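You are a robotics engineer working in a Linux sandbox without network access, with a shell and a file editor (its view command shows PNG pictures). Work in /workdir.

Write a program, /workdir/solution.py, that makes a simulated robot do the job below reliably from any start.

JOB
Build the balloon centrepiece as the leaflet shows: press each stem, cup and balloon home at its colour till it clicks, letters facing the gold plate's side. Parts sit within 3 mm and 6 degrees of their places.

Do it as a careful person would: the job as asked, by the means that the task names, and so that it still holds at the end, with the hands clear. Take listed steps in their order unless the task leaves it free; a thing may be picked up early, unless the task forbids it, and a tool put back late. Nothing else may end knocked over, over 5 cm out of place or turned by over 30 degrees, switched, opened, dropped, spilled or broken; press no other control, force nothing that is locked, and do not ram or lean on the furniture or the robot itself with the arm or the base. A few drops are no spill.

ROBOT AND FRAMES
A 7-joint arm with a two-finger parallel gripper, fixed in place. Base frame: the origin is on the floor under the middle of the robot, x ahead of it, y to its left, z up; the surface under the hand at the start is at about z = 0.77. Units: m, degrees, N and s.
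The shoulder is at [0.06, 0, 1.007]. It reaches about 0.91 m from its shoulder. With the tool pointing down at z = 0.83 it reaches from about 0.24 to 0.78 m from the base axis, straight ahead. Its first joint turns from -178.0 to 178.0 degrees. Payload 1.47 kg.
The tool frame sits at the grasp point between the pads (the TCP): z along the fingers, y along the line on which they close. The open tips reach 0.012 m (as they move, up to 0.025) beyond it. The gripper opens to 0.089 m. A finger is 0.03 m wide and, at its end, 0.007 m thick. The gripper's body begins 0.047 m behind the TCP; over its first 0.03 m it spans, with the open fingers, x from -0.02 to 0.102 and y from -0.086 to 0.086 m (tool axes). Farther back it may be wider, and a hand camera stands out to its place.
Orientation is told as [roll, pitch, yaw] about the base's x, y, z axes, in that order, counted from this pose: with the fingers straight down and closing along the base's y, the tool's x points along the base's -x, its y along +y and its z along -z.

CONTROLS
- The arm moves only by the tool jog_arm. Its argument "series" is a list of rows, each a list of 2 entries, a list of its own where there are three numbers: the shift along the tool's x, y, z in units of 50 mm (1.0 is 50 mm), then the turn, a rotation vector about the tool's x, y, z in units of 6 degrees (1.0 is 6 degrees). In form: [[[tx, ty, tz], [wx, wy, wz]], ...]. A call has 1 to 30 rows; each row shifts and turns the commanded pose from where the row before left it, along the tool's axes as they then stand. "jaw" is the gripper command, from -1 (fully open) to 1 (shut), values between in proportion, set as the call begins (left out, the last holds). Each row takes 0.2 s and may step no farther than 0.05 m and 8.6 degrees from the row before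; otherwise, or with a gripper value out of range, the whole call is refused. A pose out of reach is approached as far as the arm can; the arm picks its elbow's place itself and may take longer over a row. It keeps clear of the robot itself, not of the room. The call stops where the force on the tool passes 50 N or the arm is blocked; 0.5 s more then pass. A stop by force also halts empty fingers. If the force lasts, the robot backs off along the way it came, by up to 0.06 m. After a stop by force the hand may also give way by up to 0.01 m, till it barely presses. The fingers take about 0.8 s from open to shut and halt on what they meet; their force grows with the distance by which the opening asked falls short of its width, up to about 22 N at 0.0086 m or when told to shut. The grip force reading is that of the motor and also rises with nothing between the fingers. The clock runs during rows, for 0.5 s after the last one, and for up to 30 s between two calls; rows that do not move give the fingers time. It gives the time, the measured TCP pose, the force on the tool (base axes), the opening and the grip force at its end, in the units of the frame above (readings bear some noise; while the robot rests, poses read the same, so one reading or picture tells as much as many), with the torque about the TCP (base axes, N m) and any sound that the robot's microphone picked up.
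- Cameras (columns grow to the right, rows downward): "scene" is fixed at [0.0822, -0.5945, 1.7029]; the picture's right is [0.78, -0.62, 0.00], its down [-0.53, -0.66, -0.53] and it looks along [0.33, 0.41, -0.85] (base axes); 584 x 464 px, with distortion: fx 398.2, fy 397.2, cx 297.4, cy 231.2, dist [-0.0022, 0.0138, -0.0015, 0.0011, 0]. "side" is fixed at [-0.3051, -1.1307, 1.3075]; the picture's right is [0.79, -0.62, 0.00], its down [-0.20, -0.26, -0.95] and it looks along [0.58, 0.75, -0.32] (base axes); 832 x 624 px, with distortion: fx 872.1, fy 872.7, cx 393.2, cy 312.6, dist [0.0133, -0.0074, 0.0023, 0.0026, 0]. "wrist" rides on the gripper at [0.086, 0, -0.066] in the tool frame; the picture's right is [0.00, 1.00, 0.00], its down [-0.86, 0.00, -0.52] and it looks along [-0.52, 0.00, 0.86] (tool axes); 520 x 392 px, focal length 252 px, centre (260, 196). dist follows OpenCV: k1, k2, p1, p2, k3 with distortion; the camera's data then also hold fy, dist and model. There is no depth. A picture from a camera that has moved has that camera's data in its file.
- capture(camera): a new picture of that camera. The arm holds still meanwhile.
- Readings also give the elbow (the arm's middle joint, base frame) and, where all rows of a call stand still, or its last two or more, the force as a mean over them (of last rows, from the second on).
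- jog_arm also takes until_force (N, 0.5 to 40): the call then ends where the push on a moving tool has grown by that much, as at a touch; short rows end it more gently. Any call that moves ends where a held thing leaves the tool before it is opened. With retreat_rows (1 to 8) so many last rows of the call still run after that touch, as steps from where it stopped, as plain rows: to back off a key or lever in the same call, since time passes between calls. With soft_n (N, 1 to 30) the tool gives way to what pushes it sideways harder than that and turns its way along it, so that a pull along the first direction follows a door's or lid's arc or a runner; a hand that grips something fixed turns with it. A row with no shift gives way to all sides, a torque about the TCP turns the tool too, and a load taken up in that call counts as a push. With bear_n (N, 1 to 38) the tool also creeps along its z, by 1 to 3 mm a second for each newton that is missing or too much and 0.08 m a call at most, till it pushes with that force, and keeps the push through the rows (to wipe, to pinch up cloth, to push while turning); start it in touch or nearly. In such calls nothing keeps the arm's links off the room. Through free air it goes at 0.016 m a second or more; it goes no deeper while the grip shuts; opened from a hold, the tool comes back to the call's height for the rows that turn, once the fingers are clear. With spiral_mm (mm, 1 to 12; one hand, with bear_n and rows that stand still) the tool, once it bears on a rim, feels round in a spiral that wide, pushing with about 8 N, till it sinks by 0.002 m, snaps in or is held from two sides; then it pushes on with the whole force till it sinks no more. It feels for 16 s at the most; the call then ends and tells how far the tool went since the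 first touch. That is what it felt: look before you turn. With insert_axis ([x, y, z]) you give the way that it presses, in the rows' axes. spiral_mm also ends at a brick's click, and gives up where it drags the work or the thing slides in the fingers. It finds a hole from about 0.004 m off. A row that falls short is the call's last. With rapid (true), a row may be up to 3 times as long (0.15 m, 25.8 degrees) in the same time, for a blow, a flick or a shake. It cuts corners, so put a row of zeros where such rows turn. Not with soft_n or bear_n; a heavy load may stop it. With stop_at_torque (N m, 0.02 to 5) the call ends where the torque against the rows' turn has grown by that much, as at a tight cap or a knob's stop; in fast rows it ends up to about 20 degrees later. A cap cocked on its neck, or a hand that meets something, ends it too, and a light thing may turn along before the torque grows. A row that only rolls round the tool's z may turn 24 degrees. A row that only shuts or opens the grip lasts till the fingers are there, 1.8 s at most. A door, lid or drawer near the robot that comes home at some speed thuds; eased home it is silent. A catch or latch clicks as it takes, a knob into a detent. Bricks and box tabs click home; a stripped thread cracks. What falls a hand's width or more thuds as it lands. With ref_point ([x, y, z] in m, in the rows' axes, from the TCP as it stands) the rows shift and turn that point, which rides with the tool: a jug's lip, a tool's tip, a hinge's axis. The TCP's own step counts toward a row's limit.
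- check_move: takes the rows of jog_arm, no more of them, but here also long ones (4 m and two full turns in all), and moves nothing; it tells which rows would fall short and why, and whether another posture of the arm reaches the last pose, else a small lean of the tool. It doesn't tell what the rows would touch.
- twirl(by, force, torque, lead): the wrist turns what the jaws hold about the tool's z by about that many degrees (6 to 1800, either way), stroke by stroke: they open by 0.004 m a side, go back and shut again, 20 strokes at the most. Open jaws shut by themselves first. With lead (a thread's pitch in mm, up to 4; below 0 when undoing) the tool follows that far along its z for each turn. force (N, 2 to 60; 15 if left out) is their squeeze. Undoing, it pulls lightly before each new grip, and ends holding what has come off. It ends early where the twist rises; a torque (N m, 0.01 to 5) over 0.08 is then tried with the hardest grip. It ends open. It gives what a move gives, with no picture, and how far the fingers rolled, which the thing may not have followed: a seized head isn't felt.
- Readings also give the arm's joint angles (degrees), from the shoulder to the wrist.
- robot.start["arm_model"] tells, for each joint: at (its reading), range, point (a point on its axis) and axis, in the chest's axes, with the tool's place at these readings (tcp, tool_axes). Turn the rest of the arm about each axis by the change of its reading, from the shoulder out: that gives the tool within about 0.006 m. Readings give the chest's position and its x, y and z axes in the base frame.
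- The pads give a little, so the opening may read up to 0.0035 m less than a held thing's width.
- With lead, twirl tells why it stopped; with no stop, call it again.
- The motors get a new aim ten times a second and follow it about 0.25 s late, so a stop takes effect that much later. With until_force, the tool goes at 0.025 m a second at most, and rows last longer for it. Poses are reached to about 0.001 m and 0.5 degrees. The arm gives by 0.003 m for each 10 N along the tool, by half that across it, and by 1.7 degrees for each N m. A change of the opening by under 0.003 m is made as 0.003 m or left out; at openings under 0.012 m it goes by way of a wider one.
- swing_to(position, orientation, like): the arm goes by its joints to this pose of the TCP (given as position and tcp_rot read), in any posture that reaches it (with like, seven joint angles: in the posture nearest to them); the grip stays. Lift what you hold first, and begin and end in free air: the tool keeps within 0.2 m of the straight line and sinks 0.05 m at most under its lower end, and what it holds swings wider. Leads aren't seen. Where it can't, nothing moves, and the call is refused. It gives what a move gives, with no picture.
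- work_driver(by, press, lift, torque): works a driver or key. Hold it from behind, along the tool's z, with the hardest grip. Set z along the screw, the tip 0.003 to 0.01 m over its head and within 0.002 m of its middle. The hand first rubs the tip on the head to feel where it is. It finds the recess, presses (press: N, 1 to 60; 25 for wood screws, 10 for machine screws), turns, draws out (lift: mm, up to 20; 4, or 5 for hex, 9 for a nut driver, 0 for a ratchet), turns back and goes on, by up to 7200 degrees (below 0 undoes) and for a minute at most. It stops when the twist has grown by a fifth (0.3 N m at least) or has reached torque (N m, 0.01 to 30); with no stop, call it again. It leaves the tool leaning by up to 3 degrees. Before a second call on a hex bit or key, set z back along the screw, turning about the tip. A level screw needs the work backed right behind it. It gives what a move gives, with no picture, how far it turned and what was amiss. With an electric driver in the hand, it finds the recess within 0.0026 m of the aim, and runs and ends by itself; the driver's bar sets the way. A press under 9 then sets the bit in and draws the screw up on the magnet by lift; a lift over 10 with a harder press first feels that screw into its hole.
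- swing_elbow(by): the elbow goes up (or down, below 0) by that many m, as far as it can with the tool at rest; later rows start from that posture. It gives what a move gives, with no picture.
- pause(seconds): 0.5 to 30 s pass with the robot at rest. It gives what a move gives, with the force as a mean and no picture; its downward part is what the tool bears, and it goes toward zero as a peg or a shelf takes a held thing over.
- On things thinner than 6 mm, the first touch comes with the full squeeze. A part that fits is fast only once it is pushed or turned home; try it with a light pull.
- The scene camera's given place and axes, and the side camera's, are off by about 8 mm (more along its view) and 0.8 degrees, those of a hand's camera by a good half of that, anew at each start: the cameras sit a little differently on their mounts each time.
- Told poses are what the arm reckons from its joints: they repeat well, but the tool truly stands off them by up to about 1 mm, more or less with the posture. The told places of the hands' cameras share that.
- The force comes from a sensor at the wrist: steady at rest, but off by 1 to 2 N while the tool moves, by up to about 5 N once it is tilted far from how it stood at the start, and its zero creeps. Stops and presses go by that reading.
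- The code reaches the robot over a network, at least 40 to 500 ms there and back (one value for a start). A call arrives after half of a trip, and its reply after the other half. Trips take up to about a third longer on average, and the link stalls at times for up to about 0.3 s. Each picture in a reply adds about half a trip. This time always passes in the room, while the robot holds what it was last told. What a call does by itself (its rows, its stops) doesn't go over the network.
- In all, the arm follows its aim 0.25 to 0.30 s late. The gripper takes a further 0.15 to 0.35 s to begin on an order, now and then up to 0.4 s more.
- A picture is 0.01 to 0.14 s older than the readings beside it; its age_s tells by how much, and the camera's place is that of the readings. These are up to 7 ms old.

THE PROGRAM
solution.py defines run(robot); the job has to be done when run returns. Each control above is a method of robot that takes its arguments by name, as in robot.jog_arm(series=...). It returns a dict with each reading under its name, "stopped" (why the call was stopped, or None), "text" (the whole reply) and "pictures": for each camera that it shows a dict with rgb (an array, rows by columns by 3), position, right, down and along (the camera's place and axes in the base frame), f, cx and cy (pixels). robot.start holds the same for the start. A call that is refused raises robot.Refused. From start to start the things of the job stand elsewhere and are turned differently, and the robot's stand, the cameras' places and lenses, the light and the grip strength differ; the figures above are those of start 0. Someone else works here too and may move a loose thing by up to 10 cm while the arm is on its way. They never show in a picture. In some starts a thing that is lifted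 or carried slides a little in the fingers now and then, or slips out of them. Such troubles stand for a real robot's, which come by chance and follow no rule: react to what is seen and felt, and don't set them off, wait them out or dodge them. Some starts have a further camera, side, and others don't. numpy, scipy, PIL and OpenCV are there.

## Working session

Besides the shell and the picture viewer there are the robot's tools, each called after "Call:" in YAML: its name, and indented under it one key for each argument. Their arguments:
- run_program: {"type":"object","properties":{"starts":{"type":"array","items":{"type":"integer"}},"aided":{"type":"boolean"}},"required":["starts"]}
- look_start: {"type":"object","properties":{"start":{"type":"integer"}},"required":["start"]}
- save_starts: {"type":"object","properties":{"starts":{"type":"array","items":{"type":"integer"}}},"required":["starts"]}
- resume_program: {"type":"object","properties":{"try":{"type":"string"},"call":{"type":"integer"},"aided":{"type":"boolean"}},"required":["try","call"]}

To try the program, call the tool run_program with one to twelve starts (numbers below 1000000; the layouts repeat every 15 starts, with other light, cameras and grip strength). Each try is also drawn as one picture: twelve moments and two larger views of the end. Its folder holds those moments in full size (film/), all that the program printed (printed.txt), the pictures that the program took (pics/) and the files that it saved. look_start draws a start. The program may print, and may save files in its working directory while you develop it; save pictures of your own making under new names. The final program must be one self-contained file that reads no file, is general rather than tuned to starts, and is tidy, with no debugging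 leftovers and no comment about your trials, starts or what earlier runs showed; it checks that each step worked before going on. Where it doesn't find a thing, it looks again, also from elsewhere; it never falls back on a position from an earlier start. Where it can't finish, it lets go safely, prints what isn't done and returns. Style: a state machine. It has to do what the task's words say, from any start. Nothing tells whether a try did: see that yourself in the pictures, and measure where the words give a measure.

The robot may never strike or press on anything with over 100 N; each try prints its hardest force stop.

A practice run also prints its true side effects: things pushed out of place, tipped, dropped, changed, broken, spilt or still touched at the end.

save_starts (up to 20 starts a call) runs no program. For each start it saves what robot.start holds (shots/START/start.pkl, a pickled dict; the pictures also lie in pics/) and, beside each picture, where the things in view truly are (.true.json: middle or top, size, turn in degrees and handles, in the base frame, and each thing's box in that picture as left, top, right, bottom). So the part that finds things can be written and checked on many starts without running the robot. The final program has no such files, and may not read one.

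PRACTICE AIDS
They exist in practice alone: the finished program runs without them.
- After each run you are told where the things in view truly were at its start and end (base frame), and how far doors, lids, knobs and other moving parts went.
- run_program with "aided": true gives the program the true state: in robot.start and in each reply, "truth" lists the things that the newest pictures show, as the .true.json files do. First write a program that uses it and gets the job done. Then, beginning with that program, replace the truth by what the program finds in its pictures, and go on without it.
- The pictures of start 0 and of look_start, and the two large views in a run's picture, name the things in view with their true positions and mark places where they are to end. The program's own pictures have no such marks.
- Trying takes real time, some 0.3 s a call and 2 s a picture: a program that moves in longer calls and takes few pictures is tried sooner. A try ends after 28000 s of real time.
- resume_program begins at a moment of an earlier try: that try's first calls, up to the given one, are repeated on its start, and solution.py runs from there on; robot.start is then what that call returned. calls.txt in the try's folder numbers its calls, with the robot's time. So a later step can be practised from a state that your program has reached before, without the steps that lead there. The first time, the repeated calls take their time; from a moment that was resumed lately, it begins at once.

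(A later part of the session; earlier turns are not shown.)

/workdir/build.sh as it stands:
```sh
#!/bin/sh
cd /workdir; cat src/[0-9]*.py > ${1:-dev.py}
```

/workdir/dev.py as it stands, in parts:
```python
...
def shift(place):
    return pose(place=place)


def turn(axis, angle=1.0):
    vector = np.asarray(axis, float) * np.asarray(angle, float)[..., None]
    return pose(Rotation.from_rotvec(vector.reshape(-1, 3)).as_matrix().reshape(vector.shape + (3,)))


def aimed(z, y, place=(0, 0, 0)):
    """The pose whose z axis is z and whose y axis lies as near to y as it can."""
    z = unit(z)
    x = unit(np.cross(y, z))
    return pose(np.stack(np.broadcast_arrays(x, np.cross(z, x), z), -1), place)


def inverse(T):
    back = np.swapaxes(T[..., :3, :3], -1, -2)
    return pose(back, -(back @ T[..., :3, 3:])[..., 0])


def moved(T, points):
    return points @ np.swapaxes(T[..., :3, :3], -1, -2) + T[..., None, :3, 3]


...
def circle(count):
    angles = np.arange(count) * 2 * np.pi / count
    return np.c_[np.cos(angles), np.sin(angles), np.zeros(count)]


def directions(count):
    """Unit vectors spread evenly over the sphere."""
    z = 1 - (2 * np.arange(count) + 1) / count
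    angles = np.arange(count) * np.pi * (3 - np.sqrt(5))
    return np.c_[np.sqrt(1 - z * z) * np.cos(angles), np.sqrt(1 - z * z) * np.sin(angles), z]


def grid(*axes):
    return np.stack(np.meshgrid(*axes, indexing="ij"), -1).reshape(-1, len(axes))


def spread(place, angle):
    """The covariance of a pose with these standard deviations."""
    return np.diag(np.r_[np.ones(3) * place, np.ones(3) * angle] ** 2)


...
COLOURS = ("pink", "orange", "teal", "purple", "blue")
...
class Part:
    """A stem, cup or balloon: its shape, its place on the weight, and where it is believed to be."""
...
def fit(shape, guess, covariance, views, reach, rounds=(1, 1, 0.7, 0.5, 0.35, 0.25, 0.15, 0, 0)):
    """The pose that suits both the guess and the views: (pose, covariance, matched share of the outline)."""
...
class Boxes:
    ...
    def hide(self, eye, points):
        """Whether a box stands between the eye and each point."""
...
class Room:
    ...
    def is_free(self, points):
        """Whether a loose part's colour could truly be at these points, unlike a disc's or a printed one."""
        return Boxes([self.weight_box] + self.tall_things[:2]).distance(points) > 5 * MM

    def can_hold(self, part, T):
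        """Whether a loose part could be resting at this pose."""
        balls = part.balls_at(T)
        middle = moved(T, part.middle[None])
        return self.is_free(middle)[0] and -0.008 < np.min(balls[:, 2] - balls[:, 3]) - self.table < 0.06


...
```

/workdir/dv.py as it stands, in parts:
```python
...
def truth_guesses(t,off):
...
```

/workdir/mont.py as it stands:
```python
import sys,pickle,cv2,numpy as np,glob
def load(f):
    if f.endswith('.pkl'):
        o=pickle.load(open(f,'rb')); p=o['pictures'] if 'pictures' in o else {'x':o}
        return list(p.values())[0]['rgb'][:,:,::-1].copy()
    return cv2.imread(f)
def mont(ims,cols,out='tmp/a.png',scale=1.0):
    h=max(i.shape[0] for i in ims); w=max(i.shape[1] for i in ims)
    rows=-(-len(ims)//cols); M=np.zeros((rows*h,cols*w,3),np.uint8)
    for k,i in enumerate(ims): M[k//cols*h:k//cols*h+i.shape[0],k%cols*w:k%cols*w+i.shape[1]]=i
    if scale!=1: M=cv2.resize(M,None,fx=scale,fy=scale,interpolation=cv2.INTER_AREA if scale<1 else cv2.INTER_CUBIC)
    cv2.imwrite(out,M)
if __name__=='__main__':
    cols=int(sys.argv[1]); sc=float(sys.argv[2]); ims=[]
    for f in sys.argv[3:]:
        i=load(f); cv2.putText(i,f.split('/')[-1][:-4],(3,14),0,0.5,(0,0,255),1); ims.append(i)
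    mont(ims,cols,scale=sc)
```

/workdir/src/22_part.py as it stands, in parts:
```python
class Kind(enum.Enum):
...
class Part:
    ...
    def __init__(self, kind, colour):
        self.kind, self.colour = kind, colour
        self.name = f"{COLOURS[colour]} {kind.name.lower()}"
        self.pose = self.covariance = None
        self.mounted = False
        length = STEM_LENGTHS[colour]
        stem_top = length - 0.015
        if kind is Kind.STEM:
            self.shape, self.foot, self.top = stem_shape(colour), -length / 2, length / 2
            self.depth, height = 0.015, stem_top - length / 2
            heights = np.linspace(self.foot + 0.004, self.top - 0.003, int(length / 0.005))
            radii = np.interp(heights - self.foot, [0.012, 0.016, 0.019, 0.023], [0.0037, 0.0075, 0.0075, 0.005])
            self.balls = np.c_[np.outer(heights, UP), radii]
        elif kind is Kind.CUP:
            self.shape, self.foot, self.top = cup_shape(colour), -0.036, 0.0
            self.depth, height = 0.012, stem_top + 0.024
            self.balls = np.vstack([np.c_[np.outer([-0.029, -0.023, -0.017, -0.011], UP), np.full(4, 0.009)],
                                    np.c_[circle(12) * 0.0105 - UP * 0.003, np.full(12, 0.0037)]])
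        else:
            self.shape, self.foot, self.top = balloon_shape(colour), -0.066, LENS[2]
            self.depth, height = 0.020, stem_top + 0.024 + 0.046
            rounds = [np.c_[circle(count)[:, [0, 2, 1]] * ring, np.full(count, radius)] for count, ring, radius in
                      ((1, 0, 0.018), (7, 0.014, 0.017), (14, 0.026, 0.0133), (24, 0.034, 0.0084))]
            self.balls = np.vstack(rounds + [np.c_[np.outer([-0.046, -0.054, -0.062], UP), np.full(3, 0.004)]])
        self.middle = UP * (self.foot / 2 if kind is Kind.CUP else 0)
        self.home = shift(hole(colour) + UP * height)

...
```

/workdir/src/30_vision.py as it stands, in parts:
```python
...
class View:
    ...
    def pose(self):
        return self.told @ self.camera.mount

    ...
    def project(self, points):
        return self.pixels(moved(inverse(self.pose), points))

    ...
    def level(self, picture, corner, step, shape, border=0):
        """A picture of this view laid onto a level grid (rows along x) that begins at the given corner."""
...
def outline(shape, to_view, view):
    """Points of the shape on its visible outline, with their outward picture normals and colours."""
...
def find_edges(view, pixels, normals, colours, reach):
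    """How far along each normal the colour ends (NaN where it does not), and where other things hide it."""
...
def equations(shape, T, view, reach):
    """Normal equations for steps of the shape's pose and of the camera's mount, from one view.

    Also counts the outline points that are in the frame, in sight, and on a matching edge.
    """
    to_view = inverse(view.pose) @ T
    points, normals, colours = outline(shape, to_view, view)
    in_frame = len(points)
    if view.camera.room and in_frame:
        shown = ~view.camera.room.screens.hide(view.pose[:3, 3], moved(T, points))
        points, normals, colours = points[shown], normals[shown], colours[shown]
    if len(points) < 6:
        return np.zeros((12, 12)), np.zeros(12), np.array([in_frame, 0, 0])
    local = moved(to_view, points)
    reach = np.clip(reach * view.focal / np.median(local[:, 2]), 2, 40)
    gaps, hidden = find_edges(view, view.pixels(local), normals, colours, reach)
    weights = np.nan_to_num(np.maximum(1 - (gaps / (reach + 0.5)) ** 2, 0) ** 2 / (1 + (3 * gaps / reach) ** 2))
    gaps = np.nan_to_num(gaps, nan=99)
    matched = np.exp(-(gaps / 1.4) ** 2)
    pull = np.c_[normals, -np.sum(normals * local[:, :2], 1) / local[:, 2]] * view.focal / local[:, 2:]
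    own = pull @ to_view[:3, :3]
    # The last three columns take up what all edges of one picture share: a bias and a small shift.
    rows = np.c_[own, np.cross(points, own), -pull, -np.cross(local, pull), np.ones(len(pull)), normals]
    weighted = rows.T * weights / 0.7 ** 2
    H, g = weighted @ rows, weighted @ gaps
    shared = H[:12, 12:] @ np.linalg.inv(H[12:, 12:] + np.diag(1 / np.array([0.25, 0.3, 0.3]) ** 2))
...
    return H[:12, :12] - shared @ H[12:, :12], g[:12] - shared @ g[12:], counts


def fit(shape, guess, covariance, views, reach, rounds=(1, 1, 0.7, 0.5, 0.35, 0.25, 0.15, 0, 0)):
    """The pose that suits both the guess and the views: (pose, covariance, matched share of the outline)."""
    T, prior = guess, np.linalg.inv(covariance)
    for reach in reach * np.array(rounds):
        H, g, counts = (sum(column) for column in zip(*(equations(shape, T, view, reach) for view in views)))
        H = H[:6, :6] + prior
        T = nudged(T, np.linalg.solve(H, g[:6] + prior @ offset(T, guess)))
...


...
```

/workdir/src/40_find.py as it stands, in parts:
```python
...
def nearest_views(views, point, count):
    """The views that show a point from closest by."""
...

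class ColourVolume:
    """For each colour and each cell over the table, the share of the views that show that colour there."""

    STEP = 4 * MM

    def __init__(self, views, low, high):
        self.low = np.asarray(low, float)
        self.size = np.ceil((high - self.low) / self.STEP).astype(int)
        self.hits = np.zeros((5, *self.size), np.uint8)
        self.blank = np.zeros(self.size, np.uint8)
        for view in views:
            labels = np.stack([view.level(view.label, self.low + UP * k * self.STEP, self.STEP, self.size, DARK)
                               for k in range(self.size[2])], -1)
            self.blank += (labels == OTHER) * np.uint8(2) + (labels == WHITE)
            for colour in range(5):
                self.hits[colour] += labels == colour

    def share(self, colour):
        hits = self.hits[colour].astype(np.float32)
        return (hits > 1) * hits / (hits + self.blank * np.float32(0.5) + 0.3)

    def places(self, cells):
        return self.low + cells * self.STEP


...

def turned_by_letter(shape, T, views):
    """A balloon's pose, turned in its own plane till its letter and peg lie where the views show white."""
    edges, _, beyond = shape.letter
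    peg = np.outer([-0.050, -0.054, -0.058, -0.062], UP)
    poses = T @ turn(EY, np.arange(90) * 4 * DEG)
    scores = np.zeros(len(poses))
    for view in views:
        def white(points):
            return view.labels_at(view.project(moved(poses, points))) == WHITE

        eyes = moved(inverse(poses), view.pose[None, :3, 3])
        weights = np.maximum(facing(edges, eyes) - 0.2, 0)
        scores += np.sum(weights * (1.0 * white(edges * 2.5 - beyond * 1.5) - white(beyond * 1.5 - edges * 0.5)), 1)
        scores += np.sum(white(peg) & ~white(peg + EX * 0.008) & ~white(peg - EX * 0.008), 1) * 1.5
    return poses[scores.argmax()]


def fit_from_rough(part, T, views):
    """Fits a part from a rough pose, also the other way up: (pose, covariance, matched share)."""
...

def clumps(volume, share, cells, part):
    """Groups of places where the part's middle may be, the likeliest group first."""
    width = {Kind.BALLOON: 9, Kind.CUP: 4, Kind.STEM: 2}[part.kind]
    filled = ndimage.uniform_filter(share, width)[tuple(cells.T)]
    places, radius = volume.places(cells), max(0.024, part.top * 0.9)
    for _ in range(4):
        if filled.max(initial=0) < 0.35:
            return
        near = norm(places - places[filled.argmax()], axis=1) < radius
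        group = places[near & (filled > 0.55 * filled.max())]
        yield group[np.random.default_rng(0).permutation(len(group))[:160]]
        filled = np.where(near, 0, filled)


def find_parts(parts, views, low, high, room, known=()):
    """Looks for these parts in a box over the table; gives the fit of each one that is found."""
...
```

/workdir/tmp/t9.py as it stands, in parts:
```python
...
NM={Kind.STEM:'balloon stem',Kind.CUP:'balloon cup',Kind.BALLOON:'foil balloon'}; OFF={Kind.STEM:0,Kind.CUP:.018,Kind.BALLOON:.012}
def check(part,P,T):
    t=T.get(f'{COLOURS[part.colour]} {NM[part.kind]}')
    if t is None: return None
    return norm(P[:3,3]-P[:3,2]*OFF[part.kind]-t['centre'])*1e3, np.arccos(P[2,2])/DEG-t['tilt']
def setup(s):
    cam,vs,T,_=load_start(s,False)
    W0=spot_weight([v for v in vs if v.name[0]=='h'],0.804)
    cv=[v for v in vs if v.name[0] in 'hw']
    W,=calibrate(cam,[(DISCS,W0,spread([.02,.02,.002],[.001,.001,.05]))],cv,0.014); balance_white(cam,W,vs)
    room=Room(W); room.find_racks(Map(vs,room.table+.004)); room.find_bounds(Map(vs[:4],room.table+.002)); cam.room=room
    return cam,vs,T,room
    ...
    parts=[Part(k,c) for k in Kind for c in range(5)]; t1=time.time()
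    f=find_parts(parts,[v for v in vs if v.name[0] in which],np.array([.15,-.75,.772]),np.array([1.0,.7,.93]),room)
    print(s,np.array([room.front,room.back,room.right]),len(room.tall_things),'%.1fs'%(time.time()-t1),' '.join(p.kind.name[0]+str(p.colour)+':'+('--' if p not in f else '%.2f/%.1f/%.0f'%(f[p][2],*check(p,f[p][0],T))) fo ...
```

```bash
cd /workdir; python3 - <<'E'
s=open('/workdir/src/40_find.py').read()
a=s.index('class ColourVolume'); b=s.index('def turned_by_letter')
s=s[:a]+'''def blank_out(view, label, corners, colour=None):
    """Marks as unknown, in a view's labels, what a convex thing covers (of one colour only, if given)."""
    local = moved(inverse(view.pose), corners)
    local = local[local[:, 2] > 0.02]
    if len(local) > 2:
        mask = np.zeros_like(label)
        cv2.fillConvexPoly(mask, cv2.convexHull(np.rint(view.pixels(local)).astype(np.int32)), 1)
        label[(cv2.dilate(mask, np.ones((7, 7))) > 0) & (True if colour is None else label == colour)] = DARK


def unexplained(view, room, known):
    """A view's labels without the discs, the leaflet's print and the parts whose poses are known."""
    label = view.label.copy()
    board, half = room.tall_things[0]
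    blank_out(view, label, moved(board, grid(np.linspace(-1, 1, 9), [-1], np.linspace(-0.8, 1, 9)) * half))
    for corners, colour in DISCS.pieces:
        blank_out(view, label, moved(room.weight, corners), colour)
    for part, T in known:
        blank_out(view, label, moved(T, part.corners))
    return label


def colour_shares(views, labels, low, size, step):
    """For each colour and each cell of a grid, the share of the views that show that colour there."""
    hits, blank = np.zeros((5, *size), np.uint8), np.zeros(size, np.uint8)
    for view, label in zip(views, labels):
        laid = np.stack([view.level(label, low + UP * k * step, step, size, DARK) for k in range(size[2])], -1)
        blank += (laid == OTHER) * np.uint8(2) + (laid == WHITE)
        for colour in range(5):
            hits[colour] += laid == colour
    return [(seen > 1) * seen / (seen + blank * np.float32(0.5) + np.float32(0.5)) for seen in hits]


def clumps(part, share, low, step, room):
    """Groups of places where the part's middle may be."""
    cells = np.argwhere(share > 0.45)
    cells = cells[room.is_free(low + cells * step)]
    places = low + cells * step
    filled = ndimage.uniform_filter(share, {Kind.BALLOON: 9, Kind.CUP: 4, Kind.STEM: 2}[part.kind])[tuple(cells.T)]
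    radius = 0.024 if part.kind is Kind.CUP else part.top * 1.1
    for _ in range(6):
        if filled.max(initial=0) < 0.33:
            return
        near = norm(places - places[filled.argmax()], axis=1) < radius
        group = places[near & (filled > 0.6 * filled.max())]
        yield group[np.random.default_rng(0).permutation(len(group))[:200]]
        filled = np.where(near, 0, filled)


def rough_poses(part, places, views, count):
    """The few distinct poses, with the middle at one of these places, whose extent best fits the colour."""
    axes = np.vstack([UP, directions(120), circle(60 if part.kind is Kind.STEM else 24)])
    frames = aimed(axes, [0.3, 0.5, 0.8])
    if part.kind is Kind.BALLOON:
        frames = frames[axes[:, 2] >= 0] @ turn(EX, np.pi / 2)
        corners, margin = directions(200) * LENS, 4 * MM
    else:
        corners, margin = part.corners[::2] - part.middle, 2.5 * MM
    spine = moved(frames, np.outer(np.linspace(-0.8, 0.8, 5) * corners[:, 2].max(), UP))
    corners, centre = moved(frames, corners), places.mean(0)
    weights = np.r_[np.full(12, 1 / 12), np.full(12, -1 / 12), np.full(5, 0.15)].astype(np.float32)
    scores = np.zeros((len(places), len(frames)))
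    for view in views:
        outward = circle(12) @ aimed(centre - view.pose[:3, 3], [0.3, 0.5, 0.8])[:3, :3].T
        extremes = np.take_along_axis(corners, (corners @ outward.T).argmax(1)[..., None], 1)
        probes = np.concatenate([extremes - outward * margin, extremes + outward * margin, spine], 1)
        around = view.project(centre + probes.reshape(-1, 3)) - view.project(centre[None])
        pixels = view.project(places).astype(np.float32)[:, None] + around.astype(np.float32)
        own = np.where(view.label == part.colour, 1, 0.3 * ((view.label < WHITE) | (view.label == DARK)))
        seen = cv2.remap(cv2.blur(own.astype(np.float32), (3, 3)), pixels, None, cv2.INTER_LINEAR, borderValue=0.3)
        scores += seen.reshape(scores.shape + (-1,)) @ weights / (len(views) + 0.5)
    column = 1 if part.kind is Kind.BALLOON else 2
    chosen = []
    while len(chosen) < count and scores.max() > 0.3:
        place, frame = np.unravel_index(scores.argmax(), scores.shape)
        chosen.append((scores.max(), shift(places[place]) @ frames[frame] @ shift(-part.middle), views))
        alike = frames[:, :3, column] @ frames[frame, :3, column]
        alike = alike if part.kind is Kind.CUP else np.abs(alike)
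        scores[np.ix_(norm(places - places[place], axis=1) < 0.012, alike > 0.85)] = 0
    return chosen


'''+s[b:]
a=s.index('def clumps(volume')
s=s[:a]+'''def find_parts(parts, known, views, low, high, room):
    """Looks for parts in a box over the table, large ones first; gives the fit of each one that is found."""
    step, found = 4 * MM, {}
    size = np.ceil((high - low) / step).astype(int)
    for kind in sorted({part.kind for part in parts}, key=lambda kind: -kind.value):
        poses = [(part, part.pose) for part in known] + [(part, result[0]) for part, result in found.items()]
        shares = colour_shares(views, [unexplained(view, room, poses) for view in views], low, size, step)
        for part in (part for part in parts if part.kind is kind):
            guesses = []
            for places in clumps(part, shares[part.colour], low, step, room):
                near = nearest_views(views, places.mean(0), 6)
                guesses += rough_poses(part, places, near, 4) if len(near) > 1 else []
            best = (None, None, 0.55)
            for rank, (_, T, near) in enumerate(sorted(guesses, key=lambda guess: -guess[0])[:7]):
                result = fit_from_rough(part, T, near)
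                if result[2] > best[2] and room.can_hold(part, result[0]):
                    best = found[part] = result
                if best[2] > 0.86 - 0.04 * rank:
                    break
    return found

'''
open('/workdir/src/40_find.py','w').write(s)
s=open('/workdir/src/22_part.py').read()
s=s.replace('''        self.middle = UP''','''        self.corners = np.vstack([corners for corners, _ in self.shape.pieces]
                                 + ([directions(120) * LENS] if kind is Kind.BALLOON else []))
        self.middle = UP''')
open('/workdir/src/22_part.py','w').write(s)
s=open('/workdir/src/30_vision.py').read()
s=s.replace("np.array([in_frame, 0, 0])","np.array([in_frame, 0, 0, 0, 0])")
s=s.replace('''    counts = np.array([in_frame, np.sum((matched > 0.3) | ~hidden), matched.sum()])
''','''    in_sight, white = (matched > 0.3) | ~hidden, colours == WHITE
    counts = np.array([in_frame, in_sight.sum(), matched.sum(), in_sight[white].sum(), matched[white].sum()])
''')
s=s.replace('''    return T, np.linalg.inv(H), counts[2] / max(counts[1], counts[0] * 0.45, 20)
''','''    share = counts[2] / max(counts[1], counts[0] * 0.45, 20)
    if shape.letter is not None and len(views) > 1:
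        share = min(share, 0.2 + counts[4] / max(counts[3], 40))
    return T, np.linalg.inv(H), share
''').replace("in sight, and on a matching edge.","in sight, and on a matching edge, and of\n    the last two kinds the white ones.")
open('/workdir/src/30_vision.py','w').write(s)
E
sed -i 's/find_parts(parts,\[v/find_parts(parts,[],[v/' tmp/t9.py; ./build.sh; export OMP_NUM_THREADS=1 OPENBLAS_NUM_THREADS=1; python3 tmp/t9.py hwsb > tmp/o1 & python3 tmp/t9.py hw > tmp/o2; wait; cat tmp/o1 tmp/o2
```

```text
1 [ 0.21  0.79 -0.57] 5 9.3s S0:0.89/0.7/1 S1:0.95/0.5/0 S2:0.96/1.0/0 S3:0.97/0.7/0 S4:0.91/0.6/0 C0:0.82/2.9/9 C1:0.88/0.7/0 C2:0.79/1.0/2 C3:-- C4:0.79/1.9/1 B0:0.72/1.0/6 B1:0.81/2.0/2 B2:0.89/1.7/-0 B3:-- B4:0.58/1.8/3
2 [ 0.41  0.94 -0.43] 5 7.5s S0:0.81/1.4/4 S1:0.93/1.1/0 S2:0.90/1.2/0 S3:0.95/1.2/0 S4:0.96/0.9/0 C0:0.88/1.2/2 C1:0.89/1.2/1 C2:0.87/1.0/1 C3:0.90/1.0/-1 C4:0.80/0.8/0 B0:0.82/0.6/0 B1:-- B2:0.88/0.9/1 B3:0.82/0.7/2 B4:0.83/1.2/0
4 [ 0.36  0.9  -0.57] 5 7.4s S0:0.82/2.2/0 S1:0.92/0.6/0 S2:0.90/1.4/0 S3:0.97/1.3/0 S4:0.91/0.9/0 C0:0.79/0.7/4 C1:0.91/0.8/0 C2:0.82/0.3/0 C3:0.87/0.9/0 C4:0.80/1.1/1 B0:0.86/2.0/1 B1:0.86/2.4/1 B2:0.88/1.5/-0 B3:0.80/0.7/2 B4:0.84/1.8/0
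6 [ 0.36  0.89 -0.53] 5 9.4s S0:0.83/0.9/1 S1:0.89/0.9/0 S2:0.81/0.5/0 S3:0.85/1.7/0 S4:0.89/0.4/2 C0:0.85/0.6/1 C1:0.86/0.6/3 C2:0.70/0.6/1 C3:0.74/1.6/1 C4:0.72/1.3/2 B0:0.78/1.4/1 B1:0.85/0.7/2 B2:0.79/1.3/3 B3:0.73/1.3/1 B4:0.64/0.5/-0
8 [ 0.21  0.8  -0.48] 5 8.2s S0:0.85/1.4/1 S1:0.96/0.9/0 S2:0.92/0.8/0 S3:0.93/1.2/0 S4:0.96/1.1/0 C0:0.80/1.2/0 C1:0.92/1.5/1 C2:0.91/0.9/-1 C3:0.85/1.5/0 C4:0.80/1.4/1 B0:0.92/1.6/-0 B1:-- B2:0.90/1.4/1 B3:0.78/1.7/-1 B4:0.85/2.2/-1
10 [ 0.26  0.84 -0.58] 6 7.4s S0:0.87/0.3/1 S1:0.92/0.9/0 S2:0.90/1.5/0 S3:0.91/1.5/0 S4:0.91/0.8/1 C0:0.89/0.9/-0 C1:0.91/0.7/2 C2:0.86/0.8/0 C3:0.81/1.6/1 C4:0.80/1.5/1 B0:0.85/1.0/1 B1:0.85/1.4/-0 B2:0.80/1.6/2 B3:0.87/0.8/0 B4:0.83/1.5/1
12 [ 0.26  0.84 -0.38] 5 7.4s S0:0.86/0.5/0 S1:0.93/0.8/0 S2:0.92/1.1/0 S3:0.95/1.7/0 S4:0.97/0.8/0 C0:0.91/0.7/0 C1:0.80/1.8/0 C2:0.89/1.1/0 C3:0.85/0.9/1 C4:0.79/1.1/1 B0:0.84/0.7/1 B1:0.84/1.6/2 B2:0.89/1.4/2 B3:0.87/0.9/-0 B4:0.89/1.3/1
14 [ 0.31  0.89 -0.43] 5 7.8s S0:0.84/1.1/2 S1:0.92/0.8/0 S2:0.87/2.1/0 S3:0.90/1.1/0 S4:0.93/0.9/1 C0:0.81/2.4/1 C1:0.88/1.4/1 C2:0.77/0.6/0 C3:0.87/0.9/-0 C4:0.73/2.0/0 B0:0.83/1.7/2 B1:0.86/1.7/1 B2:0.82/1.6/3 B3:0.86/1.5/-1 B4:0.86/2.6/0
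1 [ 0.21  0.79 -0.57] 5 6.7s S0:-- S1:0.94/0.6/0 S2:0.65/30.1/180 S3:0.96/1.0/0 S4:0.89/0.7/0 C0:-- C1:-- C2:0.83/1.8/1 C3:0.76/2.0/1 C4:0.81/1.6/2 B0:-- B1:-- B2:0.89/3.3/0 B3:0.83/3.6/2 B4:0.67/13.8/89
2 [ 0.41  0.94 -0.43] 5 6.0s S0:0.80/1.5/4 S1:0.96/1.2/0 S2:0.92/1.9/0 S3:0.92/3.5/0 S4:0.97/1.4/-0 C0:0.88/1.9/3 C1:0.93/1.7/-2 C2:0.83/1.2/0 C3:0.67/3.0/31 C4:0.85/2.0/1 B0:0.68/6.5/-5 B1:-- B2:0.86/1.5/2 B3:0.78/1.4/3 B4:0.79/1.9/3
4 [ 0.36  0.9  -0.57] 5 5.5s S0:0.72/4.8/12 S1:0.92/0.4/0 S2:0.87/0.9/0 S3:0.91/1.1/0 S4:0.91/0.8/1 C0:0.77/1.9/5 C1:0.86/0.6/0 C2:0.83/0.4/0 C3:0.77/0.8/2 C4:0.86/1.5/1 B0:0.85/3.0/4 B1:0.84/2.6/2 B2:0.85/2.1/0 B3:0.79/1.0/2 B4:0.87/2.8/1
6 [ 0.36  0.89 -0.53] 5 7.3s S0:0.75/2.6/2 S1:0.86/1.4/0 S2:-- S3:0.82/4.2/0 S4:0.82/0.7/1 C0:0.84/0.9/1 C1:0.84/0.8/2 C2:0.56/1.5/-1 C3:0.60/1.9/1 C4:0.66/1.1/3 B0:0.78/2.4/3 B1:0.84/1.4/1 B2:-- B3:0.70/0.9/2 B4:0.76/1.3/-0
8 [ 0.21  0.8  -0.48] 5 8.4s S0:0.81/1.1/1 S1:0.89/1.0/3 S2:0.85/23.3/18 S3:-- S4:0.96/1.0/-1 C0:0.74/1.8/3 C1:0.94/1.8/-0 C2:0.92/1.1/-0 C3:-- C4:0.63/13.2/161 B0:0.95/2.0/-0 B1:0.72/1.5/4 B2:0.92/2.2/1 B3:-- B4:0.58/4.8/8
10 [ 0.26  0.84 -0.58] 6 5.9s S0:0.83/0.5/1 S1:0.91/1.1/0 S2:-- S3:0.89/2.1/0 S4:0.87/1.0/0 C0:0.88/1.1/0 C1:0.90/1.3/0 C2:0.77/2.3/1 C3:0.74/1.5/1 C4:0.82/1.2/1 B0:0.66/3.5/21 B1:0.87/0.8/2 B2:-- B3:0.88/0.9/0 B4:0.65/22.6/137
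12 [ 0.26  0.84 -0.38] 5 7.2s S0:0.80/1.7/3 S1:0.94/0.8/0 S2:0.93/2.6/0 S3:0.93/1.1/0 S4:0.86/3.0/-8 C0:0.86/2.3/2 C1:-- C2:0.85/2.0/0 C3:0.73/23.7/156 C4:-- B0:0.77/1.5/6 B1:0.81/0.9/1 B2:0.88/0.7/1 B3:0.86/1.4/-0 B4:--
14 [ 0.31  0.89 -0.43] 5 5.6s S0:0.87/5.5/2 S1:0.90/0.6/1 S2:0.92/7.7/0 S3:0.91/2.8/0 S4:0.83/4.5/4 C0:0.84/2.6/1 C1:0.91/2.6/0 C2:0.79/1.9/3 C3:0.80/1.3/0 C4:0.70/2.9/4 B0:0.82/2.0/5 B1:0.87/2.2/2 B2:0.81/2.5/3 B3:0.88/1.2/0 B4:0.59/1.0/1
```

```bash
cd /workdir; cat >> dv.py <<'E'
def crop_fit(v,shape,T,mid,size=190,span=None,labels=False):
    tv=inverse(v.pose)@T; P,N,C=outline(shape,tv,v); c=v.project(mid[None])[0]
    d=(mid-v.pose[:3,3])@v.pose[:3,2]; half=span*v.focal/d; k=size/2/half
    M=np.array([[k,0,size/2-k*c[0]],[0,k,size/2-k*c[1]]])
    src=(np.clip(v.rgb,0,1)*255).astype(np.uint8)[:,:,::-1].copy()
    if labels: src=np.array([[180,105,255],[0,120,255],[160,160,0],[160,0,120],[255,60,0],[255,255,255],[0,0,0],[110,130,130]],np.uint8)[v.label]
    im=cv2.warpAffine(src,M,(size,size),flags=cv2.INTER_CUBIC)
    if len(P):
        px=v.pixels(moved(tv,P)); g,h=find_edges(v,px,N,C,2)
        hid=v.camera.room.screens.hide(v.pose[:3,3],moved(T,P)) if v.camera.room else np.zeros(len(P),bool)
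        for u,gg,hh,h2 in zip(px,g,h,hid):
            u=np.rint(M@np.r_[u,1]).astype(int); col=(255,255,0) if h2 else (0,255,0) if abs(gg)<1 else (255,128,0) if hh else (0,0,255)
            cv2.circle(im,tuple(u.tolist()),1,col,-1)
    cv2.putText(im,getattr(v,'name',''),(2,10),0,.4,(255,255,255),1)
    return im
E
cat > tmp/t13.py <<'E'
import sys; sys.path.insert(0,'/workdir'); sys.path.insert(0,'/workdir/tmp')
from t9 import *
from mont import mont
ims=[]
for s,kind,c in eval(sys.argv[1]):
    kind=Kind(kind); cam,vs,T,room=setup(s); part=Part(kind,c); t=T[f'{COLOURS[c]} {NM[kind]}']
    near=nearest_views(vs,np.array(t['centre']),6)
    Gs=truth_guesses(t,OFF[kind]); sc=[sum(equations(part.shape,G,v,0.0)[2] for v in near)[2] for G in Gs]
    P,C,sh=fit(part.shape,Gs[np.argmax(sc)],spread(.003,.2),near,.004); print(s,part.name,round(sh,2),check(part,P,T),t['tilt'],room.can_hold(part,P))
    row=[crop_fit(v,part.shape,P,np.array(t['centre']),250,0.062 if kind is Kind.BALLOON else .03) for v in near]
    ims+=row+[row[0]*0]*(6-len(row))
mont(ims,6)
E
python3 tmp/t13.py "[(1,1,3),(1,2,3),(2,2,1),(8,2,1),(1,2,0),(6,1,2)]"
```

```text
1 purple cup 0.79 (np.float64(1.2506903835219583), np.float64(0.3729203247109601)) 0 True
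1 purple balloon 0.86 (np.float64(0.9977978785356079), np.float64(-0.5112071609444939)) 87 True
2 orange balloon 0.52 (np.float64(0.7483054478669643), np.float64(1.8461341784510577)) 0 True
8 orange balloon 0.84 (np.float64(0.8568809323608219), np.float64(1.2870462782984617)) 94 True
1 pink balloon 0.66 (np.float64(2.1069039093519577), np.float64(8.919558399803828)) 0 True
6 teal cup 0.68 (np.float64(0.6838266959627425), np.float64(1.026086271177988)) 81 True
```

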